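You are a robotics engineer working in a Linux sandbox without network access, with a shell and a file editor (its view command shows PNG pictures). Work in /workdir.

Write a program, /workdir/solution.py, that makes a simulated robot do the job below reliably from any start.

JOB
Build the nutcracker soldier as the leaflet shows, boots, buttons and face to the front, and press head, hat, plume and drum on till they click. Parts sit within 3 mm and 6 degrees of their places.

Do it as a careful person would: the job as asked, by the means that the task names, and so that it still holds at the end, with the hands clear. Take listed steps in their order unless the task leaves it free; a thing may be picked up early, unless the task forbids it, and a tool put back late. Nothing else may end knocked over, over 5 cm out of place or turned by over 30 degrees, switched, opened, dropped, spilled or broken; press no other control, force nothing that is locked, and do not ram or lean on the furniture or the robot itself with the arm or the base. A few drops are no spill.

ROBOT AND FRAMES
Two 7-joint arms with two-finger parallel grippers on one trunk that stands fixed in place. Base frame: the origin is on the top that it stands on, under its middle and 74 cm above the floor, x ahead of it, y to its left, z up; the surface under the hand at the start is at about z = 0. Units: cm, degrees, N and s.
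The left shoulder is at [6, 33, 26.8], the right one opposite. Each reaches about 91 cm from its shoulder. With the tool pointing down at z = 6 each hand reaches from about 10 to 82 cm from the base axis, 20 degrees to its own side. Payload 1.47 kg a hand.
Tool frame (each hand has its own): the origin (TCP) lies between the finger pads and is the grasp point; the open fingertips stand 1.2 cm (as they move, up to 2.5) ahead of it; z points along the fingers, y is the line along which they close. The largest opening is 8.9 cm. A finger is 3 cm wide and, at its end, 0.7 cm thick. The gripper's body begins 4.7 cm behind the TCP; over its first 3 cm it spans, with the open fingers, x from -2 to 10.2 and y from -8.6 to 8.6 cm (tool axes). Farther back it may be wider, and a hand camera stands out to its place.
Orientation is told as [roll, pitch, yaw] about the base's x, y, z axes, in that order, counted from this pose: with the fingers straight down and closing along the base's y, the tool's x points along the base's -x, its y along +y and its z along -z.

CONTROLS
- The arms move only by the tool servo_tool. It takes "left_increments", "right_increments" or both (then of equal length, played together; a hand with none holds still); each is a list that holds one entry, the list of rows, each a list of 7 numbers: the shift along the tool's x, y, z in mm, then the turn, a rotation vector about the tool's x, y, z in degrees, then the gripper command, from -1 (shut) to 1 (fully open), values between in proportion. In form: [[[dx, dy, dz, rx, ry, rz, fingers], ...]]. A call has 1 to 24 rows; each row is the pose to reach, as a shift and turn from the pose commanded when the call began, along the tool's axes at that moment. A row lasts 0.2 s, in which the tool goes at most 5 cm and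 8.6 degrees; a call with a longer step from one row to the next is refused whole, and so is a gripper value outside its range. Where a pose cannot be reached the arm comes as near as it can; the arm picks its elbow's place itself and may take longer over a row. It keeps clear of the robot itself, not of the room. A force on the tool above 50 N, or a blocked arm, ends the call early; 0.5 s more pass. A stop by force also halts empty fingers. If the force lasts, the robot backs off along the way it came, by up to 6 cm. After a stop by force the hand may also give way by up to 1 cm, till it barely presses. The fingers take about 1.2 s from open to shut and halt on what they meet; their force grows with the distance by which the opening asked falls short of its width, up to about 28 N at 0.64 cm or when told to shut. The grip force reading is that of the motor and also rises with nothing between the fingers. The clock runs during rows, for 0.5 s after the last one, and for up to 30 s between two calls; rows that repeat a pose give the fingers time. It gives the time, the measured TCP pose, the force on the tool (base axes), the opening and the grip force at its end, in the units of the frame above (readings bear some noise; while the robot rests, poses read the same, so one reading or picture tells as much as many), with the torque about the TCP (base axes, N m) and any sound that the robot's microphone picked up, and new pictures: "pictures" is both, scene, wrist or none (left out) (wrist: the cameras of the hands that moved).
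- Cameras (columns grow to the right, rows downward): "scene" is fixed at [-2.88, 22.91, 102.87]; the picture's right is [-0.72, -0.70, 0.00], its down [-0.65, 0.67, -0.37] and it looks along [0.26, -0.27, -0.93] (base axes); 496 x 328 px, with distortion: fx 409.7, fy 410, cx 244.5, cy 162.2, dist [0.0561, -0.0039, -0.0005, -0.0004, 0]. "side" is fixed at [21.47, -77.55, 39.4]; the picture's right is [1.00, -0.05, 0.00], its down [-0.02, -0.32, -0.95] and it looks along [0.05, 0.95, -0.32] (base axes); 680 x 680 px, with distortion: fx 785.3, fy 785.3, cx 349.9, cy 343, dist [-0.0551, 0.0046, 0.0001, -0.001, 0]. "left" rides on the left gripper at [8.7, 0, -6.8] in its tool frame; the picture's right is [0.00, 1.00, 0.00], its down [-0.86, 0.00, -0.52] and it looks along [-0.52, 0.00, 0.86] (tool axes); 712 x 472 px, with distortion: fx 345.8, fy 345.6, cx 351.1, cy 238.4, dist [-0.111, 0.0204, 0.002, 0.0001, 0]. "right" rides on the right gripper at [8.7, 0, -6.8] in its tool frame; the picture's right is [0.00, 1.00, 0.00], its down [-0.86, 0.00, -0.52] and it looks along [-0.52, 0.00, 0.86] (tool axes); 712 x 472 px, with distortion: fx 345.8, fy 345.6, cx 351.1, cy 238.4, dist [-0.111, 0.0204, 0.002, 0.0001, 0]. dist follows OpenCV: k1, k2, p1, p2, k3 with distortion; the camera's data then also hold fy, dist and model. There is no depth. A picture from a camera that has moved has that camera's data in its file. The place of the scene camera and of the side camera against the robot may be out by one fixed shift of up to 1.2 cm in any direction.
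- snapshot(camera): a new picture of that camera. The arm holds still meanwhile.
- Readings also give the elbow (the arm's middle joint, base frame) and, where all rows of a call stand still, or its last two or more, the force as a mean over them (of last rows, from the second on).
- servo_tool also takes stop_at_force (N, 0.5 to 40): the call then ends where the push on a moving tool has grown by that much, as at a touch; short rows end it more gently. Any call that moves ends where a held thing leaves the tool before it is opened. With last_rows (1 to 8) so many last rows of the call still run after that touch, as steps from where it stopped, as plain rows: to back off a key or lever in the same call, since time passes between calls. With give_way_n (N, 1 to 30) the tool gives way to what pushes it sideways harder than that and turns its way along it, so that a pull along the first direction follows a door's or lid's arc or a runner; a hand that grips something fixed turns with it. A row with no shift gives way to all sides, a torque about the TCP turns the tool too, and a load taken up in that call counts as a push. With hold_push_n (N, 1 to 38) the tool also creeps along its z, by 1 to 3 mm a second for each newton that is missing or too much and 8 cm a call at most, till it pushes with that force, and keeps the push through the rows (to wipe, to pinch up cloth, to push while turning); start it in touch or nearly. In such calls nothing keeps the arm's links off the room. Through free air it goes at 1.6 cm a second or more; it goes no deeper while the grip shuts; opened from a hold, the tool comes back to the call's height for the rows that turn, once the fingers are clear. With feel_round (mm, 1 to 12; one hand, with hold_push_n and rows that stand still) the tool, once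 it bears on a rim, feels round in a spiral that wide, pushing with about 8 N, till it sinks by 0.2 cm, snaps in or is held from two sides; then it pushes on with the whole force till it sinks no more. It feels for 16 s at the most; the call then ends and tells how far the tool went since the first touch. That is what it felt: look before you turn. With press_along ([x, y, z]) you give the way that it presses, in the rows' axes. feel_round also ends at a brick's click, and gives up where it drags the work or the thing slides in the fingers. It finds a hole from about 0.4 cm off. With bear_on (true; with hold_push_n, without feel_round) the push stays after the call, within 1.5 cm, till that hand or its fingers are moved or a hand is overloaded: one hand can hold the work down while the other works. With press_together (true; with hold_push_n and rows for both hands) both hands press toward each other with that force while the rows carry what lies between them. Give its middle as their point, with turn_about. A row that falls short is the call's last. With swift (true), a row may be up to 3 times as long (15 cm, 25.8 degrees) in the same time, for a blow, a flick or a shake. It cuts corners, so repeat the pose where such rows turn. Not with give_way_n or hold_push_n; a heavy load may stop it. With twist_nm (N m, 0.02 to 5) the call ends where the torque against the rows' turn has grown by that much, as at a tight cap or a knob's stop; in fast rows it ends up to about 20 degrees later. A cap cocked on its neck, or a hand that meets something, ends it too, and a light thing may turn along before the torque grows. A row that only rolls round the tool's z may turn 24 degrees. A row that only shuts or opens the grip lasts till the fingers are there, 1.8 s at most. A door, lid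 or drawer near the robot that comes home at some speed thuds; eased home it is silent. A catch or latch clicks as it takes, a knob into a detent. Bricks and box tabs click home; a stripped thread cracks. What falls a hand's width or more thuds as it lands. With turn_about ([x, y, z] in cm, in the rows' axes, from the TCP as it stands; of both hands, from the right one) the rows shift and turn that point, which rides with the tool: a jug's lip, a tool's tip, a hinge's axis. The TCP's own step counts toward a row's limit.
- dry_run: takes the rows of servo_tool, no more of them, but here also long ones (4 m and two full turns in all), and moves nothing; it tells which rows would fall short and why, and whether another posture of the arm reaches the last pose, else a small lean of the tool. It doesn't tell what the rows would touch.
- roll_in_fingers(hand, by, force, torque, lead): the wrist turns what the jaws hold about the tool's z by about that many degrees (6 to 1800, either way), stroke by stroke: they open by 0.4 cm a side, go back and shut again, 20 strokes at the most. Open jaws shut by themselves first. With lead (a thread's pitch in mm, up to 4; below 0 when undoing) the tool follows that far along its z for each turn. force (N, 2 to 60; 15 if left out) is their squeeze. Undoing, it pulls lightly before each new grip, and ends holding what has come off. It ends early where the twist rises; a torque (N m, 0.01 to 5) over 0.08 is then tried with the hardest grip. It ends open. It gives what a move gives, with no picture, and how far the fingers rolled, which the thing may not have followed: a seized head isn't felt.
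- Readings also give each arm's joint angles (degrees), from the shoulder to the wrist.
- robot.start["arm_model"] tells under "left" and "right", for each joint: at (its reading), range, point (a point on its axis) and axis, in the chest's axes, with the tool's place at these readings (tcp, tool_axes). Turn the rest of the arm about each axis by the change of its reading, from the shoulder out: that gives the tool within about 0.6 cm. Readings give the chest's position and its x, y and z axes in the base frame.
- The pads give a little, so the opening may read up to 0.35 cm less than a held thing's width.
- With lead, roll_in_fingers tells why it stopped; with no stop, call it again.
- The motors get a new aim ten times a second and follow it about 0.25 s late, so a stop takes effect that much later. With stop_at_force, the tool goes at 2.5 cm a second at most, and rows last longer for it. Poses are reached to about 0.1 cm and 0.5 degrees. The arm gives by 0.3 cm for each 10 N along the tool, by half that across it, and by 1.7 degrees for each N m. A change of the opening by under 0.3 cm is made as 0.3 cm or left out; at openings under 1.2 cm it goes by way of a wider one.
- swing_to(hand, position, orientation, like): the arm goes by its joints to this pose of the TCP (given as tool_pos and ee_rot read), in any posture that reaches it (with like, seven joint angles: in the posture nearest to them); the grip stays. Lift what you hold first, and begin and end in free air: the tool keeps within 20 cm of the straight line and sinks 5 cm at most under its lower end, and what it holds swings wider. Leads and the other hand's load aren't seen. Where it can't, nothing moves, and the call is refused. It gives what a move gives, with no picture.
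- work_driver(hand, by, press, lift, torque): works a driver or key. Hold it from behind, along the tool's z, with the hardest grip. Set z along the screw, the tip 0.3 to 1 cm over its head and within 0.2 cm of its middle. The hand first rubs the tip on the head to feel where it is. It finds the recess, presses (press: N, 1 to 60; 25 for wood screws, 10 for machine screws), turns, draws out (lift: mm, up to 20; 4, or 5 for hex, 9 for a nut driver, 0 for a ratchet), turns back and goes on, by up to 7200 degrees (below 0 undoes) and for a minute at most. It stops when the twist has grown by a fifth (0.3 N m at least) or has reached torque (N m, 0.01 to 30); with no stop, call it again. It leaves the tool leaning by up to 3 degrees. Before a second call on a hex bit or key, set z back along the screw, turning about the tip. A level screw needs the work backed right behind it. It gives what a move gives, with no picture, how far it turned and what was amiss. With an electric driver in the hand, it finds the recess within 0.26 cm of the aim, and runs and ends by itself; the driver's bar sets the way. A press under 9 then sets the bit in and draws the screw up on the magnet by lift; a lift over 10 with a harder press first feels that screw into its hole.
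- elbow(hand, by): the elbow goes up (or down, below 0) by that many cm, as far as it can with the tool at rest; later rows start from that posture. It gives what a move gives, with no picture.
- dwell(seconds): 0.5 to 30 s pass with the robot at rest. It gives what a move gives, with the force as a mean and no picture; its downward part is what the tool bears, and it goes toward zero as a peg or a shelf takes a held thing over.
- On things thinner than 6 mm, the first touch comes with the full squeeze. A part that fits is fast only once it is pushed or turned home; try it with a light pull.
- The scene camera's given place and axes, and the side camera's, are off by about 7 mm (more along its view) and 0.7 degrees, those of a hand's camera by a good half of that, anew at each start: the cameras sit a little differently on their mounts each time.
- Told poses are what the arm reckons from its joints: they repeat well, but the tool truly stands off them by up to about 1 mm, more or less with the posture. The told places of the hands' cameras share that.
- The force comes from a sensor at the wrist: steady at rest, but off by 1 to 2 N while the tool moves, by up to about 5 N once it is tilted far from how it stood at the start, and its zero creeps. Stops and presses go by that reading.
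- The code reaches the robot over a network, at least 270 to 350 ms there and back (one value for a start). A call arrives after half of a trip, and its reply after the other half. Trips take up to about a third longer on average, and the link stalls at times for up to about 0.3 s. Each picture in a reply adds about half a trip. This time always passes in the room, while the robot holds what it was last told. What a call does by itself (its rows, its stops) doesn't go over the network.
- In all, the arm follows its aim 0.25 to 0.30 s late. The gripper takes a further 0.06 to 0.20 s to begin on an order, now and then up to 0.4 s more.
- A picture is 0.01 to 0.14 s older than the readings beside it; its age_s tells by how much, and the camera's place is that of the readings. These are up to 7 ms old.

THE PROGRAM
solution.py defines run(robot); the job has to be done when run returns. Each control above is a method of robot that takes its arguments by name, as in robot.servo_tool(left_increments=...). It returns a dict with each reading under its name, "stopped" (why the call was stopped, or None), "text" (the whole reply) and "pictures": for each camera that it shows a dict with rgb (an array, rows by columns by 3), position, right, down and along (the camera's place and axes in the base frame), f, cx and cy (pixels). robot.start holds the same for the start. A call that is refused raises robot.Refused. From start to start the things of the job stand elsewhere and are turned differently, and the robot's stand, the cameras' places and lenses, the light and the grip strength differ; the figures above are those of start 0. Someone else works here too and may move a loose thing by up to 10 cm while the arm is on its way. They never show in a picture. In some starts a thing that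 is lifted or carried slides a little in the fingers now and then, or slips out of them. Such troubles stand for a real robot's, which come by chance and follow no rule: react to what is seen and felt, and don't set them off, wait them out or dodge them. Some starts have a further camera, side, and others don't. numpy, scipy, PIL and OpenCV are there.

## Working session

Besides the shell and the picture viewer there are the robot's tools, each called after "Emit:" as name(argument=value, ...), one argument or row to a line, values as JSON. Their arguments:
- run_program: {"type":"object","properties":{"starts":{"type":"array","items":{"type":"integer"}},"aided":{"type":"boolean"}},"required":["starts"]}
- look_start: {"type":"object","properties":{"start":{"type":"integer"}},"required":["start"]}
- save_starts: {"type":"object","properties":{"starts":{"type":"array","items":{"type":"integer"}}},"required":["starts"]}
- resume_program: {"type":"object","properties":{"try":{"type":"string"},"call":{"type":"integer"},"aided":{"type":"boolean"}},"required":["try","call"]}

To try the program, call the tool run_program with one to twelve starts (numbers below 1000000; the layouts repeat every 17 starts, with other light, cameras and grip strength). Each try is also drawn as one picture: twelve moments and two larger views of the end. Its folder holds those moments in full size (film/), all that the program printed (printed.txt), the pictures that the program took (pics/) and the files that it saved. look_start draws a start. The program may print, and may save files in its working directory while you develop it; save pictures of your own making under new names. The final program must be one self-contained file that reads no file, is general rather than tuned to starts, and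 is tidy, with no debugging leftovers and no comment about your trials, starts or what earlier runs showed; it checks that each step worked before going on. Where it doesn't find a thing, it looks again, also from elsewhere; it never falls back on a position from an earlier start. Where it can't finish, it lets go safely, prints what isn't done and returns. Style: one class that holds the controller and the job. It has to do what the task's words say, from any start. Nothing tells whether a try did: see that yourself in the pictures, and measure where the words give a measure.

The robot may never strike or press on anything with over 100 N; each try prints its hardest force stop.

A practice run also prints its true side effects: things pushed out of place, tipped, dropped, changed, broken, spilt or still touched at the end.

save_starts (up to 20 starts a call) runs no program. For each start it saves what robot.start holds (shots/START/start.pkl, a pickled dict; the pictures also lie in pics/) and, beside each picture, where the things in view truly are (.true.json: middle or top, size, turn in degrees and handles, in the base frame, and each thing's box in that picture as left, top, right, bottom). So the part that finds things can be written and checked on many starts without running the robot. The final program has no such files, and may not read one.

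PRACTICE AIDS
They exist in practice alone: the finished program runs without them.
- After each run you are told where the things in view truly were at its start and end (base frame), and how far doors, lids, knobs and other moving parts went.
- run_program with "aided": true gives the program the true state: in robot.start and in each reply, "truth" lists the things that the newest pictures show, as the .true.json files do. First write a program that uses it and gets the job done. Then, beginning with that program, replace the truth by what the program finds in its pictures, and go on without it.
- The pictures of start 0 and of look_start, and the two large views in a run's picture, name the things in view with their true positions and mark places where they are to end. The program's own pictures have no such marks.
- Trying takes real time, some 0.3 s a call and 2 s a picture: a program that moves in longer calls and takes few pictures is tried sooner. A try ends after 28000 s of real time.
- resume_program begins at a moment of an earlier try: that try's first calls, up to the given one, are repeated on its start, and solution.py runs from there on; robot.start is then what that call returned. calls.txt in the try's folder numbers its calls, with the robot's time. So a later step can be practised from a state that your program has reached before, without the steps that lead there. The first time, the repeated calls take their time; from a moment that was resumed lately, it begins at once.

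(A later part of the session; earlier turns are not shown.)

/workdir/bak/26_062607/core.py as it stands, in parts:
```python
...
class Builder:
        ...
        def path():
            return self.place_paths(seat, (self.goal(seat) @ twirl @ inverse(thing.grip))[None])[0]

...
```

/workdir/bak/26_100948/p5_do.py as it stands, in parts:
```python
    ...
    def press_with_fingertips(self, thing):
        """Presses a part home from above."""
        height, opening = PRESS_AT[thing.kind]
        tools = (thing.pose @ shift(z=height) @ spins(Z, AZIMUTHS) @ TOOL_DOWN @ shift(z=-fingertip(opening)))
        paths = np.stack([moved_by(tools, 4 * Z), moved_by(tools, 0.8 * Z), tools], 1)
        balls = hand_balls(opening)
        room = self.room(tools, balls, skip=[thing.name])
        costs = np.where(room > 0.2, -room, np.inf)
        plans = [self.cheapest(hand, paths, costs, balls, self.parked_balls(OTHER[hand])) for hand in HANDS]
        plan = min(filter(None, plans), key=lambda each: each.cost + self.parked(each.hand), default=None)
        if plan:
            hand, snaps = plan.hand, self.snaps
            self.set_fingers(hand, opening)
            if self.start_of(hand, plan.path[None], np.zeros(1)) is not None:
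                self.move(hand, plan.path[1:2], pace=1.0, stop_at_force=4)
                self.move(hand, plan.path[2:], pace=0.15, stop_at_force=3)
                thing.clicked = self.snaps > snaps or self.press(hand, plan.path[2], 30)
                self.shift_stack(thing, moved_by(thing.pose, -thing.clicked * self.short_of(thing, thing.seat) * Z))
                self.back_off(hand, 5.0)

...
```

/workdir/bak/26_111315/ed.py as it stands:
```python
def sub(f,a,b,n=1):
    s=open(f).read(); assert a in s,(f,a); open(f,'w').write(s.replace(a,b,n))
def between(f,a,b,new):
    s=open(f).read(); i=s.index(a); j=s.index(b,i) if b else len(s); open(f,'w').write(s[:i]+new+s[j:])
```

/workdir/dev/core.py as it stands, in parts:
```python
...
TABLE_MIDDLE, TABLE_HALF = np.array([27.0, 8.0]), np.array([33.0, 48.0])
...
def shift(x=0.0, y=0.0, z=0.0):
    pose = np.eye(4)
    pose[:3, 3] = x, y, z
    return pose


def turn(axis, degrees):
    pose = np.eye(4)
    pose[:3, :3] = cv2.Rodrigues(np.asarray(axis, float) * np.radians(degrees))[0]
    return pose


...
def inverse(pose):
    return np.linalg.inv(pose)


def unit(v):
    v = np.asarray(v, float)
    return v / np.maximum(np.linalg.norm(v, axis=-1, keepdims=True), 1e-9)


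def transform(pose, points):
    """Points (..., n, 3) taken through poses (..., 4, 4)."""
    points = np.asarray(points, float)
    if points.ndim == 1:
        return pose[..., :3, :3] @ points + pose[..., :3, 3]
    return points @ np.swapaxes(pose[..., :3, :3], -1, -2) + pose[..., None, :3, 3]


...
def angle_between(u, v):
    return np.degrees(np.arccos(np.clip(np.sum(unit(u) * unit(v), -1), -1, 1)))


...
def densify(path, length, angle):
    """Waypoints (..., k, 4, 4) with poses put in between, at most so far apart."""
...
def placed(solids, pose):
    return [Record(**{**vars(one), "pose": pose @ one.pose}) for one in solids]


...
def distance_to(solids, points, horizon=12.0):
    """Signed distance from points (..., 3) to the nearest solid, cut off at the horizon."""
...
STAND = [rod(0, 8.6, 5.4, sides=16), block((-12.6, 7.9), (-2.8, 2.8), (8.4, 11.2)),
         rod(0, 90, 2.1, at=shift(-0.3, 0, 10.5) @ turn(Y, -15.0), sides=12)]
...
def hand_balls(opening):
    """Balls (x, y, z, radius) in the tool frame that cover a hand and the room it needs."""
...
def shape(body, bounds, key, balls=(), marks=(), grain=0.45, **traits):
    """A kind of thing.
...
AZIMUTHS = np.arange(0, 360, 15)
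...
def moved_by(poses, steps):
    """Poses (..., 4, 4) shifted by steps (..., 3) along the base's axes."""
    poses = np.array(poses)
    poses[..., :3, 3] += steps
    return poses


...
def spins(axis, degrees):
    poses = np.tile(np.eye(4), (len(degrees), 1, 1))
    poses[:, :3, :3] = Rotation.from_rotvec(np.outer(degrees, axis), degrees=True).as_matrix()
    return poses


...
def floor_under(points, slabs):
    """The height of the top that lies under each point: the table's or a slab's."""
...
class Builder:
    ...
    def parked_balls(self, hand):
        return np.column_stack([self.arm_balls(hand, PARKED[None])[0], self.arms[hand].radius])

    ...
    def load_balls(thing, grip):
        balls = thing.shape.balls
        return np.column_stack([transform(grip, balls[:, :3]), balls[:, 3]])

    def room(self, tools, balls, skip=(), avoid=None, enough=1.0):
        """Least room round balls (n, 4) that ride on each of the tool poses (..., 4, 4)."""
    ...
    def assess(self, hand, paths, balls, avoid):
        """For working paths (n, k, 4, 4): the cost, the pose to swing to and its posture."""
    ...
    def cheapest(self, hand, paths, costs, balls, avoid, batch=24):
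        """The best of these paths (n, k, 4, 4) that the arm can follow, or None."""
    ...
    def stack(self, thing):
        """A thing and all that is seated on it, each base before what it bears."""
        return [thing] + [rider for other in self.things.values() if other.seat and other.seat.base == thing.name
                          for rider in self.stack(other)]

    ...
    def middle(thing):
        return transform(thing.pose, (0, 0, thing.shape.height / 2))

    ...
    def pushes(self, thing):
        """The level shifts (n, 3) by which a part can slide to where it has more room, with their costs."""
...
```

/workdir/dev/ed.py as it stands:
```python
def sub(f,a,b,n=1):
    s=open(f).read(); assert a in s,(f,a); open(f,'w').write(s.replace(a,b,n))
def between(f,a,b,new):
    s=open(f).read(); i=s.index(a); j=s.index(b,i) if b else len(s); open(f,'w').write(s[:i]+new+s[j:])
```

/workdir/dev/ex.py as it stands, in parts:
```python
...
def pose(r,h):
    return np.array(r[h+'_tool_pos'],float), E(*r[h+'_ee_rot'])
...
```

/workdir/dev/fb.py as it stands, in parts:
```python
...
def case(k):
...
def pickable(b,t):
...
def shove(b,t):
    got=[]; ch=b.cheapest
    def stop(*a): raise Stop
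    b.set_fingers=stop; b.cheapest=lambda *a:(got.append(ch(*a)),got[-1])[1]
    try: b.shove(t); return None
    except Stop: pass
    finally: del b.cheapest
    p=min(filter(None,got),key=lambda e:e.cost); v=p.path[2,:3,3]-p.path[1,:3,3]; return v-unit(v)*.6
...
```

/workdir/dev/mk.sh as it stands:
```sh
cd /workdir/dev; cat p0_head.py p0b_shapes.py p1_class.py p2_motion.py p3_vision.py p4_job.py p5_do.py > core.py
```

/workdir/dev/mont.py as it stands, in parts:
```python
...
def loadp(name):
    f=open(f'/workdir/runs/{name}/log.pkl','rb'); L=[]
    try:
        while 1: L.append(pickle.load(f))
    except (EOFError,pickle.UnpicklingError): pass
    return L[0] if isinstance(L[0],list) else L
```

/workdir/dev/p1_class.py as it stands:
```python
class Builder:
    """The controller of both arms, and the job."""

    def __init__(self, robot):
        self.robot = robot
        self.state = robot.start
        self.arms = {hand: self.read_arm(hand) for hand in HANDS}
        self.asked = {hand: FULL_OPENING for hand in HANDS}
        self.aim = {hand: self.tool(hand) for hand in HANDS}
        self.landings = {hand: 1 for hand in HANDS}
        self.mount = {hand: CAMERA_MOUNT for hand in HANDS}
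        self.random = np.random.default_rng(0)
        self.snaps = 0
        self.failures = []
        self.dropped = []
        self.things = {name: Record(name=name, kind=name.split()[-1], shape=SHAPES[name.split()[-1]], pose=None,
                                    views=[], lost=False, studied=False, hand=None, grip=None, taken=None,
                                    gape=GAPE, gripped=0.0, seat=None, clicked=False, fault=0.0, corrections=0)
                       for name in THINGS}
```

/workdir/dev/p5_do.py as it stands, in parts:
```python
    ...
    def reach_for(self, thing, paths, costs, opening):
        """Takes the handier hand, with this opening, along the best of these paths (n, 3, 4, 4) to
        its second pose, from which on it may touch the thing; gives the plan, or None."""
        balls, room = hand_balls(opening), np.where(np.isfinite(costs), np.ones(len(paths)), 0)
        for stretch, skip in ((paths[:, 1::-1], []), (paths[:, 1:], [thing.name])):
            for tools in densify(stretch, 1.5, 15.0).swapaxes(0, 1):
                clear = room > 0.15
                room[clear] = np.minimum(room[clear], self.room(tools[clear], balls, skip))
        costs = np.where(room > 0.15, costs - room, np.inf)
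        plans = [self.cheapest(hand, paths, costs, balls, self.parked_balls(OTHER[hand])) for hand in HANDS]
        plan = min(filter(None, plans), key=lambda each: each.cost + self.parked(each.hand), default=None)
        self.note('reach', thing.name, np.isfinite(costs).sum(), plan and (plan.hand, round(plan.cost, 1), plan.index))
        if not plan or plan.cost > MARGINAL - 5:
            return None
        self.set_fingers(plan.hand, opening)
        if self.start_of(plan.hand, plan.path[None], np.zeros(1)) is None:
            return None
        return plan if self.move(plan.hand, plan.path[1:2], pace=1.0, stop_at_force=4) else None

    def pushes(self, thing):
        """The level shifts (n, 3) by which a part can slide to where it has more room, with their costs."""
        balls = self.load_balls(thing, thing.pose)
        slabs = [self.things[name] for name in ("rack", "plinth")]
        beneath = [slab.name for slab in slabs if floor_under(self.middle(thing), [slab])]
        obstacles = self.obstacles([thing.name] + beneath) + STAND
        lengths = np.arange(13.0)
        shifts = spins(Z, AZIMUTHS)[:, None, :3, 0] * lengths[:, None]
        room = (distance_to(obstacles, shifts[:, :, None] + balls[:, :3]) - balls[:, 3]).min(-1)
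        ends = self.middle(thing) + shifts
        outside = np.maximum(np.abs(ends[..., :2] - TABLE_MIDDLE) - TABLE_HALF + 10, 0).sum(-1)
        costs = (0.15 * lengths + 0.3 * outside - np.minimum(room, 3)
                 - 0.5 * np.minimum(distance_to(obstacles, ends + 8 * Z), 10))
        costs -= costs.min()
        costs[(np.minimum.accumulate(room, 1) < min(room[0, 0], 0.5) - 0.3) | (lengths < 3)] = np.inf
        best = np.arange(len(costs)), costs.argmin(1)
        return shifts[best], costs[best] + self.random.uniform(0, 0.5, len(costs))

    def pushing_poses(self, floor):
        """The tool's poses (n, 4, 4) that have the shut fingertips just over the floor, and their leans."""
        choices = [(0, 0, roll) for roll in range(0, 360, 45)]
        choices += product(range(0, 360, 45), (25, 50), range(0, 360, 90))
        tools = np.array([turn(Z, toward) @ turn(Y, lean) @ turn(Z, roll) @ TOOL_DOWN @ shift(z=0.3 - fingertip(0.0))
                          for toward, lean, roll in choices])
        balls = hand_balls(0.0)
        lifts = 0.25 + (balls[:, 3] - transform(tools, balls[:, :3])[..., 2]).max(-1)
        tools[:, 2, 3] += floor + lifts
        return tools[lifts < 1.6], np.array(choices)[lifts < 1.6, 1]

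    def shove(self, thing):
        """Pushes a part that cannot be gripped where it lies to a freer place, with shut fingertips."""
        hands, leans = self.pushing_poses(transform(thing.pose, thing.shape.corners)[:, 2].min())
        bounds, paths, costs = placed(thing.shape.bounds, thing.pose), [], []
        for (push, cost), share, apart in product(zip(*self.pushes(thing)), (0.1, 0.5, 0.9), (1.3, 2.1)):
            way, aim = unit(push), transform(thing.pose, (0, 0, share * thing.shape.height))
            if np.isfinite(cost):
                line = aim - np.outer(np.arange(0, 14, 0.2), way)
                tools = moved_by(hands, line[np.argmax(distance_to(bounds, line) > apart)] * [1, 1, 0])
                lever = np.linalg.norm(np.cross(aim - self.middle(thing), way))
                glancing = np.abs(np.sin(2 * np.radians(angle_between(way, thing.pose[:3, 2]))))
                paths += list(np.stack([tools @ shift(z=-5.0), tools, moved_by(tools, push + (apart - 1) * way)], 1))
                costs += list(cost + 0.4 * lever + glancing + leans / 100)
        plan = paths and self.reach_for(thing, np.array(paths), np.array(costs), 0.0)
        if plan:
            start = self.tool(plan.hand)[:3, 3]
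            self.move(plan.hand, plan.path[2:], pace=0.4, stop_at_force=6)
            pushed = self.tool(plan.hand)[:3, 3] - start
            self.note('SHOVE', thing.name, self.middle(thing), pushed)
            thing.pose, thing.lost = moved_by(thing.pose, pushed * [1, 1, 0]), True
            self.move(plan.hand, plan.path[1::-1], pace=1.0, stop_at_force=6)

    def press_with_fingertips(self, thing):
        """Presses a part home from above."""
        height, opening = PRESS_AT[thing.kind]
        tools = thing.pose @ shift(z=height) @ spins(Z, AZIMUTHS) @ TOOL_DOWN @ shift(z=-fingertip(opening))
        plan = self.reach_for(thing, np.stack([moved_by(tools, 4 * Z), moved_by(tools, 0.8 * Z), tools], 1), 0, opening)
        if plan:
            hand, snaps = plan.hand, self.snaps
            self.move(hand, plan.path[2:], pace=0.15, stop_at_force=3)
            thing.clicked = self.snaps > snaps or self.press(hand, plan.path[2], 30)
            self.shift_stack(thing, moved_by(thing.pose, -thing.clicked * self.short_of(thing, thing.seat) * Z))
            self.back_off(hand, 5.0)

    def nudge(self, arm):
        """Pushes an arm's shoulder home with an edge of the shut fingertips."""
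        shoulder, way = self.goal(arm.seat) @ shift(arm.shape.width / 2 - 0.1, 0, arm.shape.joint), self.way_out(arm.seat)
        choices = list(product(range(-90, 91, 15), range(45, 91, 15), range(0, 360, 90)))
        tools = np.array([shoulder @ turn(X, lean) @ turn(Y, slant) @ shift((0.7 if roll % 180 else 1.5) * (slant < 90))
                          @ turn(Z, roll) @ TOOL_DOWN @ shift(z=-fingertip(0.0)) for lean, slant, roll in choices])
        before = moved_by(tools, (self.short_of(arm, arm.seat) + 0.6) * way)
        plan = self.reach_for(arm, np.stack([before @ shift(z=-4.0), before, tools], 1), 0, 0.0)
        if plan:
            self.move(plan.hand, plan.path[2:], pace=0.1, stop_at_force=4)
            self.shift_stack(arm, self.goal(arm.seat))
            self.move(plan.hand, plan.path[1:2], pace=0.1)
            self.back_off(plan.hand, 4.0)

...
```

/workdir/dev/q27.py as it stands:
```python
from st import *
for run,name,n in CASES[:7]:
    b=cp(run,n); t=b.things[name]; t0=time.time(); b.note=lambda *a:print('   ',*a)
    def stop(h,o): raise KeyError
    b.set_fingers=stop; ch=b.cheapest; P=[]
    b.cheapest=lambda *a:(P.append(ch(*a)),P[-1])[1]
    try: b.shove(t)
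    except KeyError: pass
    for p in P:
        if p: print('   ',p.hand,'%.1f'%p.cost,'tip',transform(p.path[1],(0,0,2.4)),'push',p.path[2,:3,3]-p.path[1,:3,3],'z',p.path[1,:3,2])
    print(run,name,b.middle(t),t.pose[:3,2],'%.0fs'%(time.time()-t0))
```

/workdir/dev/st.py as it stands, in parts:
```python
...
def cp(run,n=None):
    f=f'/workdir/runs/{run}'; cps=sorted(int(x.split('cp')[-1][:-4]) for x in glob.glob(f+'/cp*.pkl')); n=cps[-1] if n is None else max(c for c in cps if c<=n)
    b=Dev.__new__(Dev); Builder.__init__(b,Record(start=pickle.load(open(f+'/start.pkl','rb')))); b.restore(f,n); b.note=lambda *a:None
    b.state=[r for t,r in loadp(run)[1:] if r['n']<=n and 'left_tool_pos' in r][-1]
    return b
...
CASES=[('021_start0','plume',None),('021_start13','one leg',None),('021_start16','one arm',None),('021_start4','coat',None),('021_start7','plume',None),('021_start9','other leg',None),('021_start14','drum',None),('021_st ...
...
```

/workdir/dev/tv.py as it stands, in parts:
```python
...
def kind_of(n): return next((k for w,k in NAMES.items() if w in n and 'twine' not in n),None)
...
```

View /workdir/view/a.png

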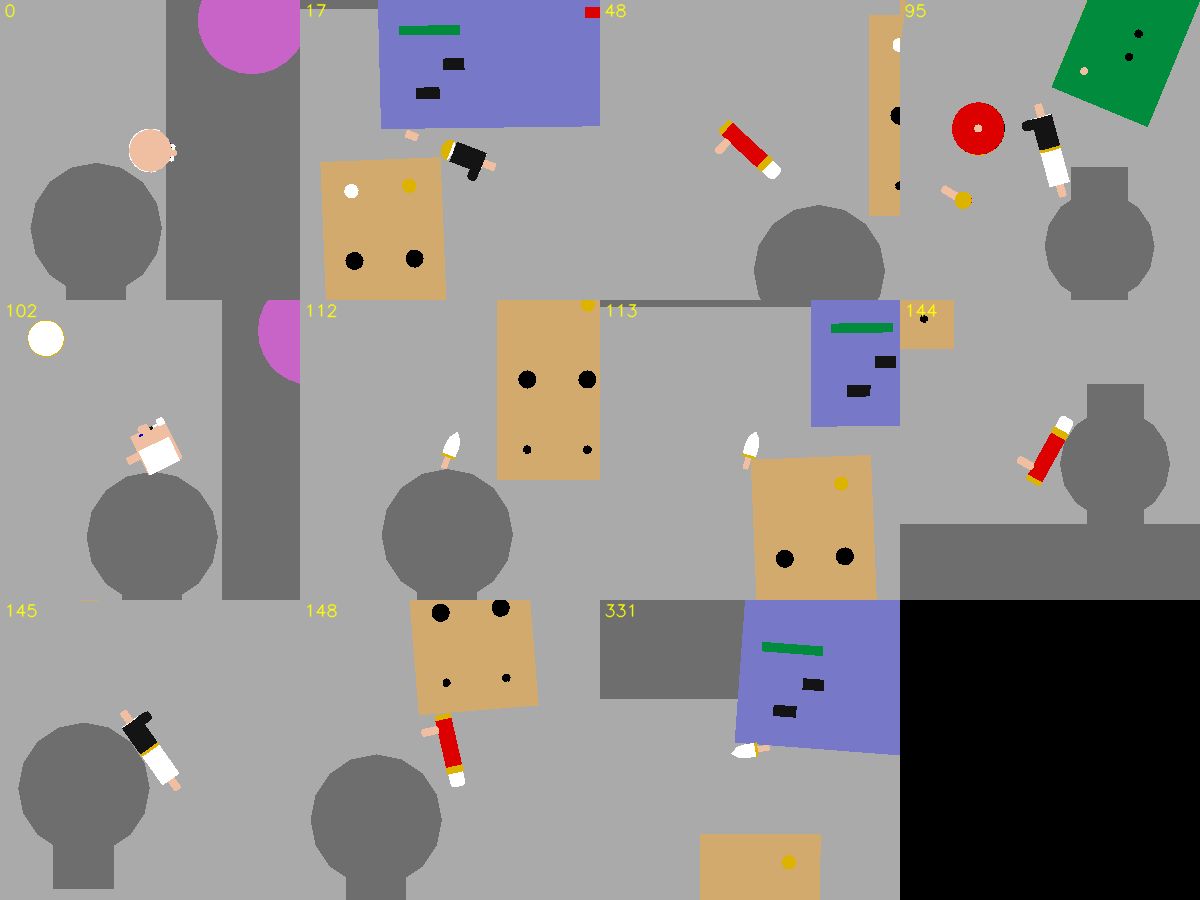

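```bash
cd /workdir/dev; export OMP_NUM_THREADS=1 OPENBLAS_NUM_THREADS=1; cat > q37.py <<'EOF'
from fb import *
for k in map(int,sys.argv[1:]):
    b,t,s=case(k); b.note=print
    def rf(thing,paths,costs,opening):
        balls=hand_balls(0); 
        A=b.room(paths[:,1],balls); A2=b.room(paths[:,1],balls,[t.name]); B=b.room(paths[:,2],balls,[t.name]); C=b.room(paths[:,0],balls)
        print(k,t.kind,len(paths),'start ok',(A>.15).sum(),'w/o thing',(A2>.15).sum(),'+back',((A>.15)&(C>.15)).sum(),'+end',((A>.15)&(C>.15)&(B>.15)).sum(),'best',np.minimum(np.minimum(A,B),C).max().round(2), 'g',b.things['glass'].pose[:2,3])
        ok=np.flatnonzero((A>.15)&(C>.15)&(B>.15))[:60]
        if len(ok): print('  ',[np.sort(b.assess(h,paths[ok],balls,b.parked_balls(OTHER[h]))[0])[:3] for h in HANDS])
    b.reach_for=rf; b.shove(t)
EOF
python q37.py 0 17 95 102 112 113 144 145 331
```

```text
0 head 5376 start ok 148 w/o thing 185 +back 147 +end 5 best 0.27 g [30.12 50.54]
   [array([inf, inf, inf]), array([24.51, 24.52, 24.52])]
17 leg 1152 start ok 0 w/o thing 0 +back 0 +end 0 best -0.32 g [39.94 56.17]
95 leg 1536 start ok 4 w/o thing 4 +back 4 +end 0 best -0.26 g [34.29 55.51]
102 head 5760 start ok 133 w/o thing 206 +back 129 +end 19 best 0.27 g [29.91 50.11]
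   [array([0.11, 0.14, 0.5 ]), array([1.01, 1.02, 1.82])]
112 plume 5760 start ok 50 w/o thing 73 +back 39 +end 20 best 0.27 g [30.12 50.54]
   [array([4.3 , 4.31, 4.46]), array([0.27, 0.36, 0.39])]
113 plume 5376 start ok 458 w/o thing 652 +back 398 +end 141 best 0.27 g [39.94 56.17]
   [array([1.43, 1.44, 1.44]), array([inf, inf, inf])]
144 arm 4992 start ok 106 w/o thing 135 +back 75 +end 9 best 0.27 g [30.12 50.54]
   [array([2.99, 2.99, 4.72]), array([inf, inf, inf])]
145 leg 4992 start ok 147 w/o thing 184 +back 117 +end 25 best 0.27 g [39.94 56.17]
   [array([ 1.11, 25.08, 25.08]), array([0.18, 0.18, 0.18])]
331 plume 4992 start ok 261 w/o thing 293 +back 215 +end 27 best 0.27 g [43.15 55.55]
   [array([0.41, 1.66, 1.67]), array([inf, inf, inf])]
```

```bash
cd /workdir/dev; export OMP_NUM_THREADS=1 OPENBLAS_NUM_THREADS=1; cat > q38.py <<'EOF'
from fb import *
for k in map(int,sys.argv[1:]):
    b,t,s=case(k); b.note=print; print(k,b.pushes(t)[1].round(1)); print(shove(b,t))
EOF
python q38.py 102 112 113 144 145 331
```

```text
102 [1.2 0.4 0.  0.3 0.8 1.  1.1 2.2 inf inf inf inf inf inf inf inf inf 6.5 5.4 4.3 3.5 2.8 2.5 1.7]
reach head 0 None
None
112 [1.1 0.9 0.4 0.  0.6 1.  0.9 2.  inf inf inf inf inf inf inf inf inf 5.8 4.6 4.2 3.4 2.7 2.2 1.4]
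reach plume 20 ('right', np.float64(6.3), np.int64(3771))
[ 0.  -2.7  0. ]
113 [1.8 1.2 0.7 0.2 0.4 0.9 1.1 1.3 1.5 1.8 2.1 inf inf inf inf inf inf inf inf inf inf 3.9 3.3 2.4]
reach plume 19 ('left', np.float64(24.5), np.int64(3345))
None
144 [2.2 1.7 0.7 0.5 0.7 0.5 0.7 1.6 2.3 3.5 4.4 inf inf inf inf inf inf inf inf inf inf inf 3.4 2.8]
reach other arm 0 None
None
145 [1.3 1.5 2.4 inf inf inf inf inf inf inf inf inf inf inf 2.7 1.1 0.7 0.4 0.1 0.2 0.  0.1 0.7 0.9]
reach one leg 0 None
None
331 [inf inf inf inf inf inf 1.  0.4 0.9 0.7 0.5 0.  0.4 0.1 0.4 0.3 1.2 3.  5.6 inf inf inf inf inf]
reach plume 0 None
None
```

```bash
cd /workdir/dev; export OMP_NUM_THREADS=1 OPENBLAS_NUM_THREADS=1; python - <<'EOF'
from ed import *
between('p5_do.py','        balls, room = hand_balls(opening), np.where(np.isfinite(costs)','        plans = [self.cheapest(hand, paths','''        balls = hand_balls(opening)
        room = self.room(paths[:, 1], balls)
        paths, costs, room = paths[room > 0.15], (costs + 0 * room)[room > 0.15], room[room > 0.15]
        if not len(paths):
            return None
        for stretch, skip in ((paths[:, 1::-1], []), (paths[:, 1:], [thing.name])):
            for tools in densify(stretch, 1.5, 15.0).swapaxes(0, 1):
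                clear = room > 0.15
                room[clear] = np.minimum(room[clear], self.room(tools[clear], balls, skip))
        costs = np.where(room > 0.15, costs - room, np.inf)
''')
sub('p5_do.py','(costs + 0 * room)[room > 0.15]','costs[room > 0.15]')
sub('p5_do.py',"""        plan = self.reach_for(thing, np.stack([moved_by(tools, 4 * Z), moved_by(tools, 0.8 * Z), tools], 1), 0, opening)
""","""        paths = np.stack([moved_by(tools, 4 * Z), moved_by(tools, 0.8 * Z), tools], 1)
        plan = self.reach_for(thing, paths, np.zeros(len(paths)), opening)
""")
sub('p5_do.py',"""        plan = self.reach_for(arm, np.stack([before @ shift(z=-4.0), before, tools], 1), 0, 0.0)
""","""        plan = self.reach_for(arm, np.stack([before @ shift(z=-4.0), before, tools], 1), np.zeros(len(tools)), 0.0)
""")
between('p5_do.py','    def pushes(self, thing):','    def pushing_poses','''    def pushes(self, thing):
        """The level shifts by which a part can slide, each with a cost that falls with the room it gains."""
        balls = self.load_balls(thing, thing.pose)
        slabs = [self.things[name] for name in ("rack", "plinth")]
        beneath = [slab.name for slab in slabs if floor_under(self.middle(thing), [slab])]
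        obstacles = self.obstacles([thing.name] + beneath) + STAND
        lengths = np.arange(13.0)
        shifts = spins(Z, AZIMUTHS)[:, None, :3, 0] * lengths[:, None]
        room = (distance_to(obstacles, shifts[:, :, None] + balls[:, :3]) - balls[:, 3]).min(-1)
        ends = self.middle(thing) + shifts
        outside = np.maximum(np.abs(ends[..., :2] - TABLE_MIDDLE) - TABLE_HALF + 10, 0).sum(-1)
        costs = (0.15 * lengths + 0.3 * outside - np.minimum(room, 3) + self.random.uniform(0, 0.5, room.shape)
                 - 0.5 * np.minimum(distance_to(obstacles, ends + 8 * Z), 10))
        free = (np.minimum.accumulate(room, 1) > min(room[0, 0], 0.5) - 0.3) & np.isin(lengths, (3, 7, 12))
        return zip(shifts[free], costs[free] - costs.min())

''')
between('p5_do.py','        bounds, paths, costs = placed(thing.shape.bounds','        plan = paths and self.reach_for','''        middle, bounds, paths, costs = self.middle(thing), placed(thing.shape.bounds, thing.pose), [], []
        for (push, cost), apart in product(self.pushes(thing), (1.3, 2.1)):
            way, across = unit(push), unit(np.cross(Z, push))
            extent = (corners - middle) @ across
            glancing = np.abs(np.sin(2 * np.radians(angle_between(way, thing.pose[:3, 2]))))
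            for aside in np.linspace(extent.min(), extent.max(), 7):
                line = middle + aside * across + np.outer(np.arange(-14, 8, 0.2), way)
                tools = moved_by(hands, line[np.argmax(distance_to(bounds, line) < apart) - 1] * [1, 1, 0])
                paths.append(np.stack([tools @ shift(z=-5.0), tools, moved_by(tools, push + (apart - 1) * way)], 1))
                costs.append(cost + 0.4 * abs(aside) + 4 * (aside / np.ptp(extent)) ** 2 + glancing + leans / 100)
''')
sub('p5_do.py',"np.array(paths), np.array(costs), 0.0)\n        if plan:\n            start","np.concatenate(paths), np.concatenate(costs), 0.0)\n        if plan:\n            start")
sub('p5_do.py',"""        hands, leans = self.pushing_poses(transform(thing.pose, thing.shape.corners)[:, 2].min())
""","""        corners = transform(thing.pose, thing.shape.corners)
        hands, leans = self.pushing_poses(corners[:, 2].min())
""")
EOF
sh mk.sh; python fb.py k 0 17 48 95 102 112 113 144 145 148 331;  python q27.py | grep -v "left\|right"
```

```text
0 head [ 14. -38.   3.] sW 4
17 leg [46. 21.  1.] X 2
48 arm [18. 40.  1.] sssssX 28
95 leg [10.  5.  1.] X 3
102 head [ 15. -33.   2.] sW 4
112 plume [14. 33.  1.] ssW 8
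113 plume [46. 34.  1.] sW 4
144 arm [1. 6. 1.] ssW 10
145 leg [10. 26.  1.] sW 5
148 arm [13. 26.  1.] sX 4
331 plume [55. 28.  1.] sW 3
    reach plume 0 None
021_start0 plume [12.7  35.87  0.73] [-0.77  0.64  0.  ] 1s
021_start13 one leg [40.97 24.27  1.07] [ 0.04 -1.   -0.  ] 1s
021_start16 one arm [10.33  1.21  0.87] [ 0.46 -0.89  0.  ] 1s
021_start4 coat [ 9.6  -3.46  2.62] [ 0.46  0.89 -0.  ] 3s
021_start7 plume [37.84 22.99  3.13] [-0.13 -0.99 -0.07] 9s
021_start9 other leg [41.39 31.86  1.09] [-0.13 -0.99 -0.  ] 2s
021_start14 drum [40.34 32.48  1.84] [-0.73 -0.68  0.02] 3s
```

```bash
cd /workdir/dev; export OMP_NUM_THREADS=1 OPENBLAS_NUM_THREADS=1; cat > q39.py <<'EOF'
from fb import *
from st import cp,CASES
def go(b,t,lab):
    b.note=lambda *a:None; o=[lab,t.kind,str(b.middle(t)[:2].round())]
    for _ in range(6):
        r=pickable(b,t)
        if r: o.append(r); break
        v=shove(b,t)
        if v is None: o.append('X'); break
        t.pose=moved_by(t.pose,v); o.append(str(b.middle(t)[:2].round()))
    print(*o,flush=True)
for k in (48,148): go(*case(k)[:2],str(k))
for run,name,n in CASES[:7]+[('024_start1004','other leg',109),('024_start1002','other arm',217),('024_start1002','other arm',378),('024_start1003','one arm',310)]:
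    b=cp(run,n); go(b,b.things[name],run)
EOF
python q39.py
```

```text
48 arm [18. 40.] [20. 37.] [18. 40.] [20. 37.] [18. 40.] [20. 37.] [18. 40.]
148 arm [13. 26.] [10. 26.] X
021_start0 plume [13. 36.] X
021_start13 leg [41. 24.] [38. 12.] W
021_start16 arm [10.  1.] [10. -1.] X
021_start4 coat [10. -3.] [18.  5.] W
021_start7 plume [38. 23.] [31. 25.] W
021_start9 leg [41. 32.] N
021_start14 drum [40. 32.] N
024_start1004 leg [44. 20.] [32. 17.] W
024_start1002 arm [45. 27.] [51. 31.] N
024_start1002 arm [40. 24.] [38. 21.] [39. 24.] [38. 21.] [39. 24.] [38. 21.] [39. 24.]
024_start1003 arm [20. 34.] M
```

```bash
cd /workdir/dev; export OMP_NUM_THREADS=1 OPENBLAS_NUM_THREADS=1; python - <<'EOF'
from ed import *
sub('p5_do.py',"""        free = (np.minimum.accumulate(room, 1) >""","""        for place in self.cramped:
            costs += np.maximum(6 - np.linalg.norm(ends - place, axis=-1), 0)
        free = (np.minimum.accumulate(room, 1) >""")
sub('p5_do.py',"""placed(thing.shape.bounds, thing.pose), [], []
""","""placed(thing.shape.bounds, thing.pose), [], []
        self.cramped.append(middle)
""")
sub('p1_class.py',"        self.dropped = []\n","        self.dropped = []\n        self.cramped = []\n")
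EOF
sh mk.sh; python q39.py 2>&1 | grep -E "^48|^148|1002|start16"; cd ../runs; grep -E "audit staff|reach staff" 024*/notes.txt 021*/notes.txt 019*/notes.txt | cut -c1-140; grep -n "STAFF_GUIDE" ../dev/p0b_shapes.py
```

```text
48 arm [18. 40.] [13. 45.] [ 6. 49.] W
148 arm [13. 26.] [10. 26.] X
021_start16 arm [10.  1.] [10. -1.] X
024_start1002 arm [45. 27.] [51. 31.] N
024_start1002 arm [40. 24.] [38. 21.] [39. 24.] X
024_start1000/notes.txt:551 1811 staff audit staff 0.66 [-0.19  0.1   1.1 ] t 2.0 s 0.0 3.73
024_start1000/notes.txt:563 1838 staff audit staff 0.67 [-0.28  0.15  0.05] t 4.4 s 0.0 1.39
024_start1000/notes.txt:563 1838 staff reach staff 17 left -0.1 30
024_start1000/notes.txt:613 1980 staff audit staff 0.96 [-0.02  0.02  0.06] t 3.4 s -0.0 1.34
024_start1000/notes.txt:613 1980 staff reach staff 16 left -0.0 150
024_start1000/notes.txt:623 2009 staff audit staff 0.95 [-0.    0.01  0.05] t 0.8 s -0.0 0.34
024_start1000/notes.txt:688 2198 next audit staff 0.99 [ 0.01  0.03 -0.  ] t 0.2 s 0.0 0.10
024_start1001/notes.txt:305 997 staff audit staff 0.97 [-0.03 -0.01 -0.01] t 0.1 s 0.0 0.12
024_start1001/notes.txt:326 1059 next audit staff 0.98 [-0.02 -0.01  0.03] t 0.1 s -0.0 0.12
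024_start1003/notes.txt:684 2383 staff audit staff 0.94 [-0.01 -0.03  0.  ] t 0.3 s 0.0 0.25
024_start1003/notes.txt:732 2528 next audit staff 0.99 [ 0.02 -0.01 -0.04] t 3.3 s 0.0 1.41
024_start1003/notes.txt:732 2528 staff reach staff 51 right 0.0 32
024_start1003/notes.txt:740 2551 staff audit staff 0.84 [ 0.01  0.04 -0.01] t 1.6 s -0.0 0.72
024_start1003/notes.txt:742 2558 next audit staff 0.99 [-0.    0.05 -0.09] t 1.7 s -0.0 0.84
024_start1003/notes.txt:742 2558 staff reach staff 8 right 1.7 119
024_start1003/notes.txt:753 2591 staff audit staff 0.91 [-0.01 -0.   -0.01] t 0.2 s 0.0 0.09
024_start1003/notes.txt:755 2598 next audit staff 0.98 [-0.04  0.04 -0.06] t 0.3 s 0.0 0.28
024_start1003/notes.txt:769 2636 next audit staff 0.99 [-0.01  0.03 -0.03] t 0.1 s 0.0 0.15
024_start1006/notes.txt:311 996 staff reach staff 173 left 2.2 5066
024_start1006/notes.txt:347 1142 staff audit staff 0.95 [ 0.02 -0.04  0.02] t 3.2 s 0.0 1.40
024_start1006/notes.txt:347 1142 staff reach staff 43 left -0.2 31
024_start1006/notes.txt:355 1164 staff audit staff 0.96 [0.01 0.   0.01] t 0.4 s -0.0 0.15
024_start1006/notes.txt:379 1223 next audit staff 0.97 [-0.03  0.02 -0.04] t 0.0 s 0.0 0.18
024_start1007/notes.txt:319 1008 staff audit staff 0.96 [ 0.01  0.01 -0.02] t 1.9 s -0.0 0.79
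024_start1007/notes.txt:339 1060 next audit staff 1.00 [ 0.    0.05 -0.07] t 2.7 s 0.0 1.27
024_start1007/notes.txt:339 1060 staff reach staff 59 right -0.3 38
024_start1007/notes.txt:353 1101 staff audit staff 0.87 [ 0.01 -0.02  0.01] t 3.0 s 0.0 1.25
024_start1007/notes.txt:353 1101 staff reach staff 57 right -0.3 31
024_start1007/notes.txt:367 1141 staff audit staff 0.87 [-0.01 -0.01  0.02] t 1.8 s -0.0 0.73
024_start1007/notes.txt:369 1148 next audit staff 0.99 [-0.02  0.01 -0.04] t 1.7 s -0.0 0.66
024_start106/notes.txt:398 1255 staff audit staff 0.94 [ 0.02 -0.04 -0.01] t 0.5 s -0.0 0.28
024_start106/notes.txt:417 1309 next audit staff 0.99 [-0.03  0.05 -0.05] t 0.2 s -0.0 0.25
024_start109/notes.txt:281 886 staff audit staff 0.96 [ 0.01  0.02 -0.  ] t 1.9 s 0.0 0.82
024_start109/notes.txt:281 886 staff reach staff 49 right -0.3 115
024_start109/notes.txt:297 935 staff audit staff 0.97 [0.04 0.   0.  ] t 1.6 s 0.0 0.69
024_start109/notes.txt:314 984 next audit staff 0.99 [-0.01  0.03 -0.09] t 2.9 s 0.0 1.28
024_start109/notes.txt:314 984 staff reach staff 21 right -0.2 38
024_start109/notes.txt:328 1026 staff audit staff 0.92 [-0.01 -0.07 -0.02] t 0.3 s -0.0 0.24
024_start109/notes.txt:330 1033 next audit staff 0.97 [-0.02  0.02 -0.04] t 0.5 s 0.0 0.25
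021_start14/notes.txt:539 1822 staff audit staff 0.94 [-0.03 -0.    0.02] t 2.1 s 0.0 0.88
021_start14/notes.txt:539 1822 staff reach staff left -0.0 150
021_start14/notes.txt:550 1854 staff audit staff 0.97 [-0.01  0.02  0.02] t 0.6 s -0.0 0.28
021_start2/notes.txt:434 1427 staff audit staff 0.91 [-0.    0.01  0.01] t 3.0 s 0.0 1.20
021_start2/notes.txt:434 1427 staff reach staff right 0.5 121
021_start2/notes.txt:446 1461 staff audit staff 0.85 [-0.03  0.01 -0.08] t 2.0 s -0.0 0.95
021_start2/notes.txt:446 1461 staff reach staff right -0.8 38
021_start2/notes.txt:455 1484 staff audit staff 0.86 [ 0.   -0.02 -0.01] t 0.3 s 0.0 0.19
021_start2/notes.txt:478 1540 next audit staff 0.98 [-0.01  0.01 -0.01] t 0.3 s 0.0 0.08
019_start0/notes.txt:366 1151 staff audit staff 0.84 [-0.01  0.04 -0.01] t 2.1 s 0.0 0.83
019_start0/notes.txt:385 1208 staff audit staff 0.42 [ 0.09 -0.07 -0.03] t 0.9 s -0.0 0.37
019_start0/notes.txt:417 1297 next audit staff 0.69 [ 0.04  0.   -0.27] t 1.4 s -0.0 0.93
019_start0/notes.txt:422 1316 staff audit staff 0.42 [ 0.07 -0.   -0.38] t 1.9 s -0.0 1.29
019_start0/notes.txt:424 1322 next audit staff 0.82 [ 0.06  0.   -0.09] t 2.8 s -0.0 1.12
019_start1/notes.txt:296 923 staff audit staff 0.76 [-0.01  0.05 -0.08] t 0.9 s -0.0 0.34
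019_start1/notes.txt:313 972 next audit staff 0.68 [-0.05  0.03  0.16] t 1.0 s -0.0 0.58
019_start10/notes.txt:406 1261 staff audit staff 0.90 [-0.01 -0.05  0.04] t 0.5 s 0.0 0.23
019_start10/notes.txt:426 1314 next audit staff 0.88 [-0.03  0.   -0.02] t 0.1 s 0.0 0.13
019_start11/notes.txt:355 1086 staff audit staff 0.98 [-0.04  0.01  0.03] t 2.5 s 0.0 0.99
019_start11/notes.txt:357 1100 staff audit staff 0.96 [-0.04  0.02  0.02] t 2.5 s 0.0 0.99
019_start11/notes.txt:359 1112 staff audit staff 0.96 [-0.03 -0.    0.01] t 2.5 s 0.0 0.99
019_start11/notes.txt:361 1124 staff audit staff 0.98 [-0.04  0.02  0.03] t 2.5 s 0.0 1.00
019_start11/notes.txt:380 1170 next audit staff 0.99 [-0.05  0.03 -0.04] t 2.7 s 0.0 1.06
019_start12/notes.txt:218 665 staff audit staff 0.94 [-0.01  0.02 -0.03] t 0.2 s 0.0 0.12
019_start12/notes.txt:238 713 next audit staff 0.99 [-0.01  0.03 -0.04] t 0.1 s 0.0 0.17
019_start3/notes.txt:270 824 staff audit staff 0.65 [-0.03 -0.04 -0.  ] t 2.1 s 0.0 0.83
019_start3/notes.txt:272 835 staff audit staff 0.99 [-0.01 -0.01 -0.  ] t 2.6 s 0.0 1.01
019_start3/notes.txt:274 846 staff audit staff 0.97 [-0.02 -0.01  0.01] t 2.6 s 0.0 1.02
019_start3/notes.txt:276 858 staff audit staff 0.96 [-0.02 -0.02  0.02] t 2.6 s 0.0 1.03
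019_start3/notes.txt:297 912 next audit staff 0.98 [-0.04  0.03 -0.05] t 3.4 s 0.0 1.36
019_start3/notes.txt:307 952 next audit staff 0.99 [-0.02  0.02 -0.02] t 3.5 s 0.0 1.39
019_start3/notes.txt:311 969 next audit staff 0.98 [-0.03  0.05 -0.07] t 3.5 s 0.0 1.38
019_start5/notes.txt:247 771 staff audit staff 0.52 [-0.12  0.01  0.  ] t 0.7 s -0.0 0.41
019_start5/notes.txt:268 824 next audit staff 0.55 [-0.03 -0.    0.24] t 1.7 s 0.0 0.81
019_start5/notes.txt:270 837 staff audit staff 0.51 [-0.07  0.03  0.23] t 2.3 s 0.0 0.93
019_start5/notes.txt:272 849 staff audit staff 0.54 [-0.09  0.06  0.23] t 2.4 s 0.0 0.94
019_start5/notes.txt:274 862 staff audit staff 0.53 [-0.11  0.08  0.2 ] t 2.4 s -0.0 0.96
019_start5/notes.txt:278 871 next audit staff 0.63 [-0.14  0.11  0.19] t 1.6 s 0.0 0.88
019_start5/notes.txt:286 903 next audit staff 0.87 [-0.08  0.1   0.04] t 2.9 s 0.0 1.14
019_start6/notes.txt:312 946 staff audit staff 0.65 [ 0.04  0.01 -0.  ] t 1.0 s 0.0 0.38
019_start6/notes.txt:331 994 next audit staff 0.86 [ 0.03  0.03 -0.31] t 3.0 s 0.0 1.17
019_start6/notes.txt:356 1076 staff audit staff 0.70 [ 0.02 -0.07 -0.07] t 0.6 s 0.0 0.33
019_start6/notes.txt:358 1082 next audit staff 0.97 [ 0.   -0.02 -0.05] t 3.0 s 0.0 1.18
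019_start6/notes.txt:366 1110 staff audit staff 0.90 [ 0.02 -0.02 -0.01] t 3.2 s 0.0 1.26
019_start6/notes.txt:374 1137 staff audit staff 0.90 [-0.   -0.01 -0.01] t 3.2 s 0.0 1.25
019_start6/notes.txt:376 1143 next audit staff 0.97 [-0.   -0.02 -0.02] t 3.1 s 0.0 1.24
206:STAFF_GUIDE = 0.85  # the opening that holds the staff upright without gripping it
```

```bash
cd /workdir/dev; export OMP_NUM_THREADS=1 OPENBLAS_NUM_THREADS=1; cat > q40.py <<'EOF'
from rp import *
A=[]
for f in sorted(glob.glob('/workdir/runs/019*')+glob.glob('/workdir/runs/024*')):
    run=os.path.basename(f); L=loadp(run); op=[]
    last=None
    for t,r in L[1:]:
        if r['args'][0]=='servo_tool':
            for h in HANDS:
                rows=r['args'][1].get(h+'_increments')
                if rows and abs((rows[0][0][6]+1)/2*8.9-.85)<.01: op.append(r[h+'_opening'])
        Q={}
        for q in r.get('truth') or []: Q.setdefault(kind_of(q['name']),[]).append(q)
        if len(Q.get('arm',[]))==2 and 'coat' in Q and 'plinth' in Q and min(q['centre'][2] for q in Q['arm'])>11: last=Q
    if not last: continue
    P=last['plinth'][0]; C=last['coat'][0]; o=[]
    for q in last['arm']:
        F=shift(*C['centre'][:2])@turn(Z,C['yaw']); d=transform(inverse(F),q['centre']); s=np.sign(d[0]); F2=shift(*P['centre'][:2])@turn(Z,P['yaw'])@shift(0,.8); e=transform(inverse(F2),q['centre'])
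        A.append([d[0]*s,d[1],d[2],e[0]*s,e[1],q['tilt'],q['size'][0]]); o.append(np.round(A[-1],2))
    print(run,*o,op)
A=np.array(A); print(A.mean(0),A.std(0)); print(q)
EOF
python q40.py
```

```text
019_start0 [ 2.74  0.07 11.6   2.76  0.13  2.    3.3 ] [ 2.73  0.03 11.6   2.72 -0.01  2.    3.3 ] []
019_start1 [ 2.73  0.12 11.6   2.67  0.13  3.    3.3 ] [ 2.67  0.09 11.6   2.72  0.1   3.    3.3 ] []
019_start10 [ 2.79  0.   11.6   2.79  0.06  3.    3.3 ] [ 2.69 -0.04 11.6   2.69  0.02  2.    3.3 ] []
019_start11 [ 2.75  0.02 11.6   2.77  0.08  2.    3.3 ] [ 2.75 -0.02 11.6   2.72 -0.07  2.    3.3 ] []
019_start12 [ 2.8  -0.   11.6   2.77 -0.    3.    3.3 ] [ 2.7   0.01 11.6   2.73  0.01  3.    3.3 ] []
019_start3 [ 2.78  0.11 11.6   2.77  0.07  3.    3.3 ] [ 2.77  0.11 11.6   2.78  0.17  2.    3.3 ] []
019_start5 [ 2.7  -0.05 11.6   2.77  0.01  3.    3.3 ] [ 2.84  0.04 11.6   2.78  0.09  3.    3.3 ] []
019_start6 [ 2.77  0.07 11.6   2.79  0.16  3.    3.3 ] [ 2.91 -0.06 11.6   2.88 -0.06  3.    3.3 ] []
024_start1000 [ 2.61  0.06 11.6   2.56  0.02  1.    3.3 ] [ 2.71 -0.06 11.6   2.75 -0.01  3.    3.3 ] [0.8, 0.8, 0.8, 0.8, 0.8]
024_start1001 [ 2.69  0.08 11.6   2.74  0.01  2.    3.3 ] [ 2.79 -0.05 11.6   2.73 -0.12  3.    3.3 ] [0.81]
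024_start1003 [ 2.83  0.01 11.6   2.74  0.03  2.    3.3 ] [ 2.62  0.06 11.6   2.7   0.08  2.    3.3 ] [0.82, 0.82, 0.82]
024_start1005 [ 2.83 -0.1  11.6   2.85  0.06  3.    3.3 ] [ 2.75  0.04 11.6   2.73 -0.1   1.    3.3 ] []
024_start1006 [ 2.77  0.16 11.6   2.78  0.17  3.    3.3 ] [ 2.78  0.06 11.6   2.77  0.07  2.    3.3 ] [0.8, 0.8, 0.8]
024_start1007 [ 2.77  0.03 11.6   2.74  0.05  3.    3.3 ] [ 2.74  0.07 11.6   2.77  0.1   2.    3.3 ] [0.8, 0.93, 0.83]
024_start106 [ 2.67  0.05 11.6   2.66  0.17  2.    3.3 ] [ 2.74  0.07 11.6   2.75  0.19  3.    3.3 ] [0.8]
024_start109 [ 2.75 -0.05 11.6   2.73 -0.1   2.    3.3 ] [ 2.75  0.05 11.6   2.76  0.11  2.    3.3 ] [0.81, 0.92, 0.84]
[ 2.75  0.03 11.6   2.75  0.05  2.44  3.3 ] [0.06 0.06 0.   0.05 0.08 0.61 0.  ]
{'name': 'soldier arm', 'centre': [34.9, -3.7, 11.6], 'size': [3.3, 1.7, 7.4], 'yaw': -57.0, 'tilt': 2, 'foot_top_z': [7.8, 15.3]}
```

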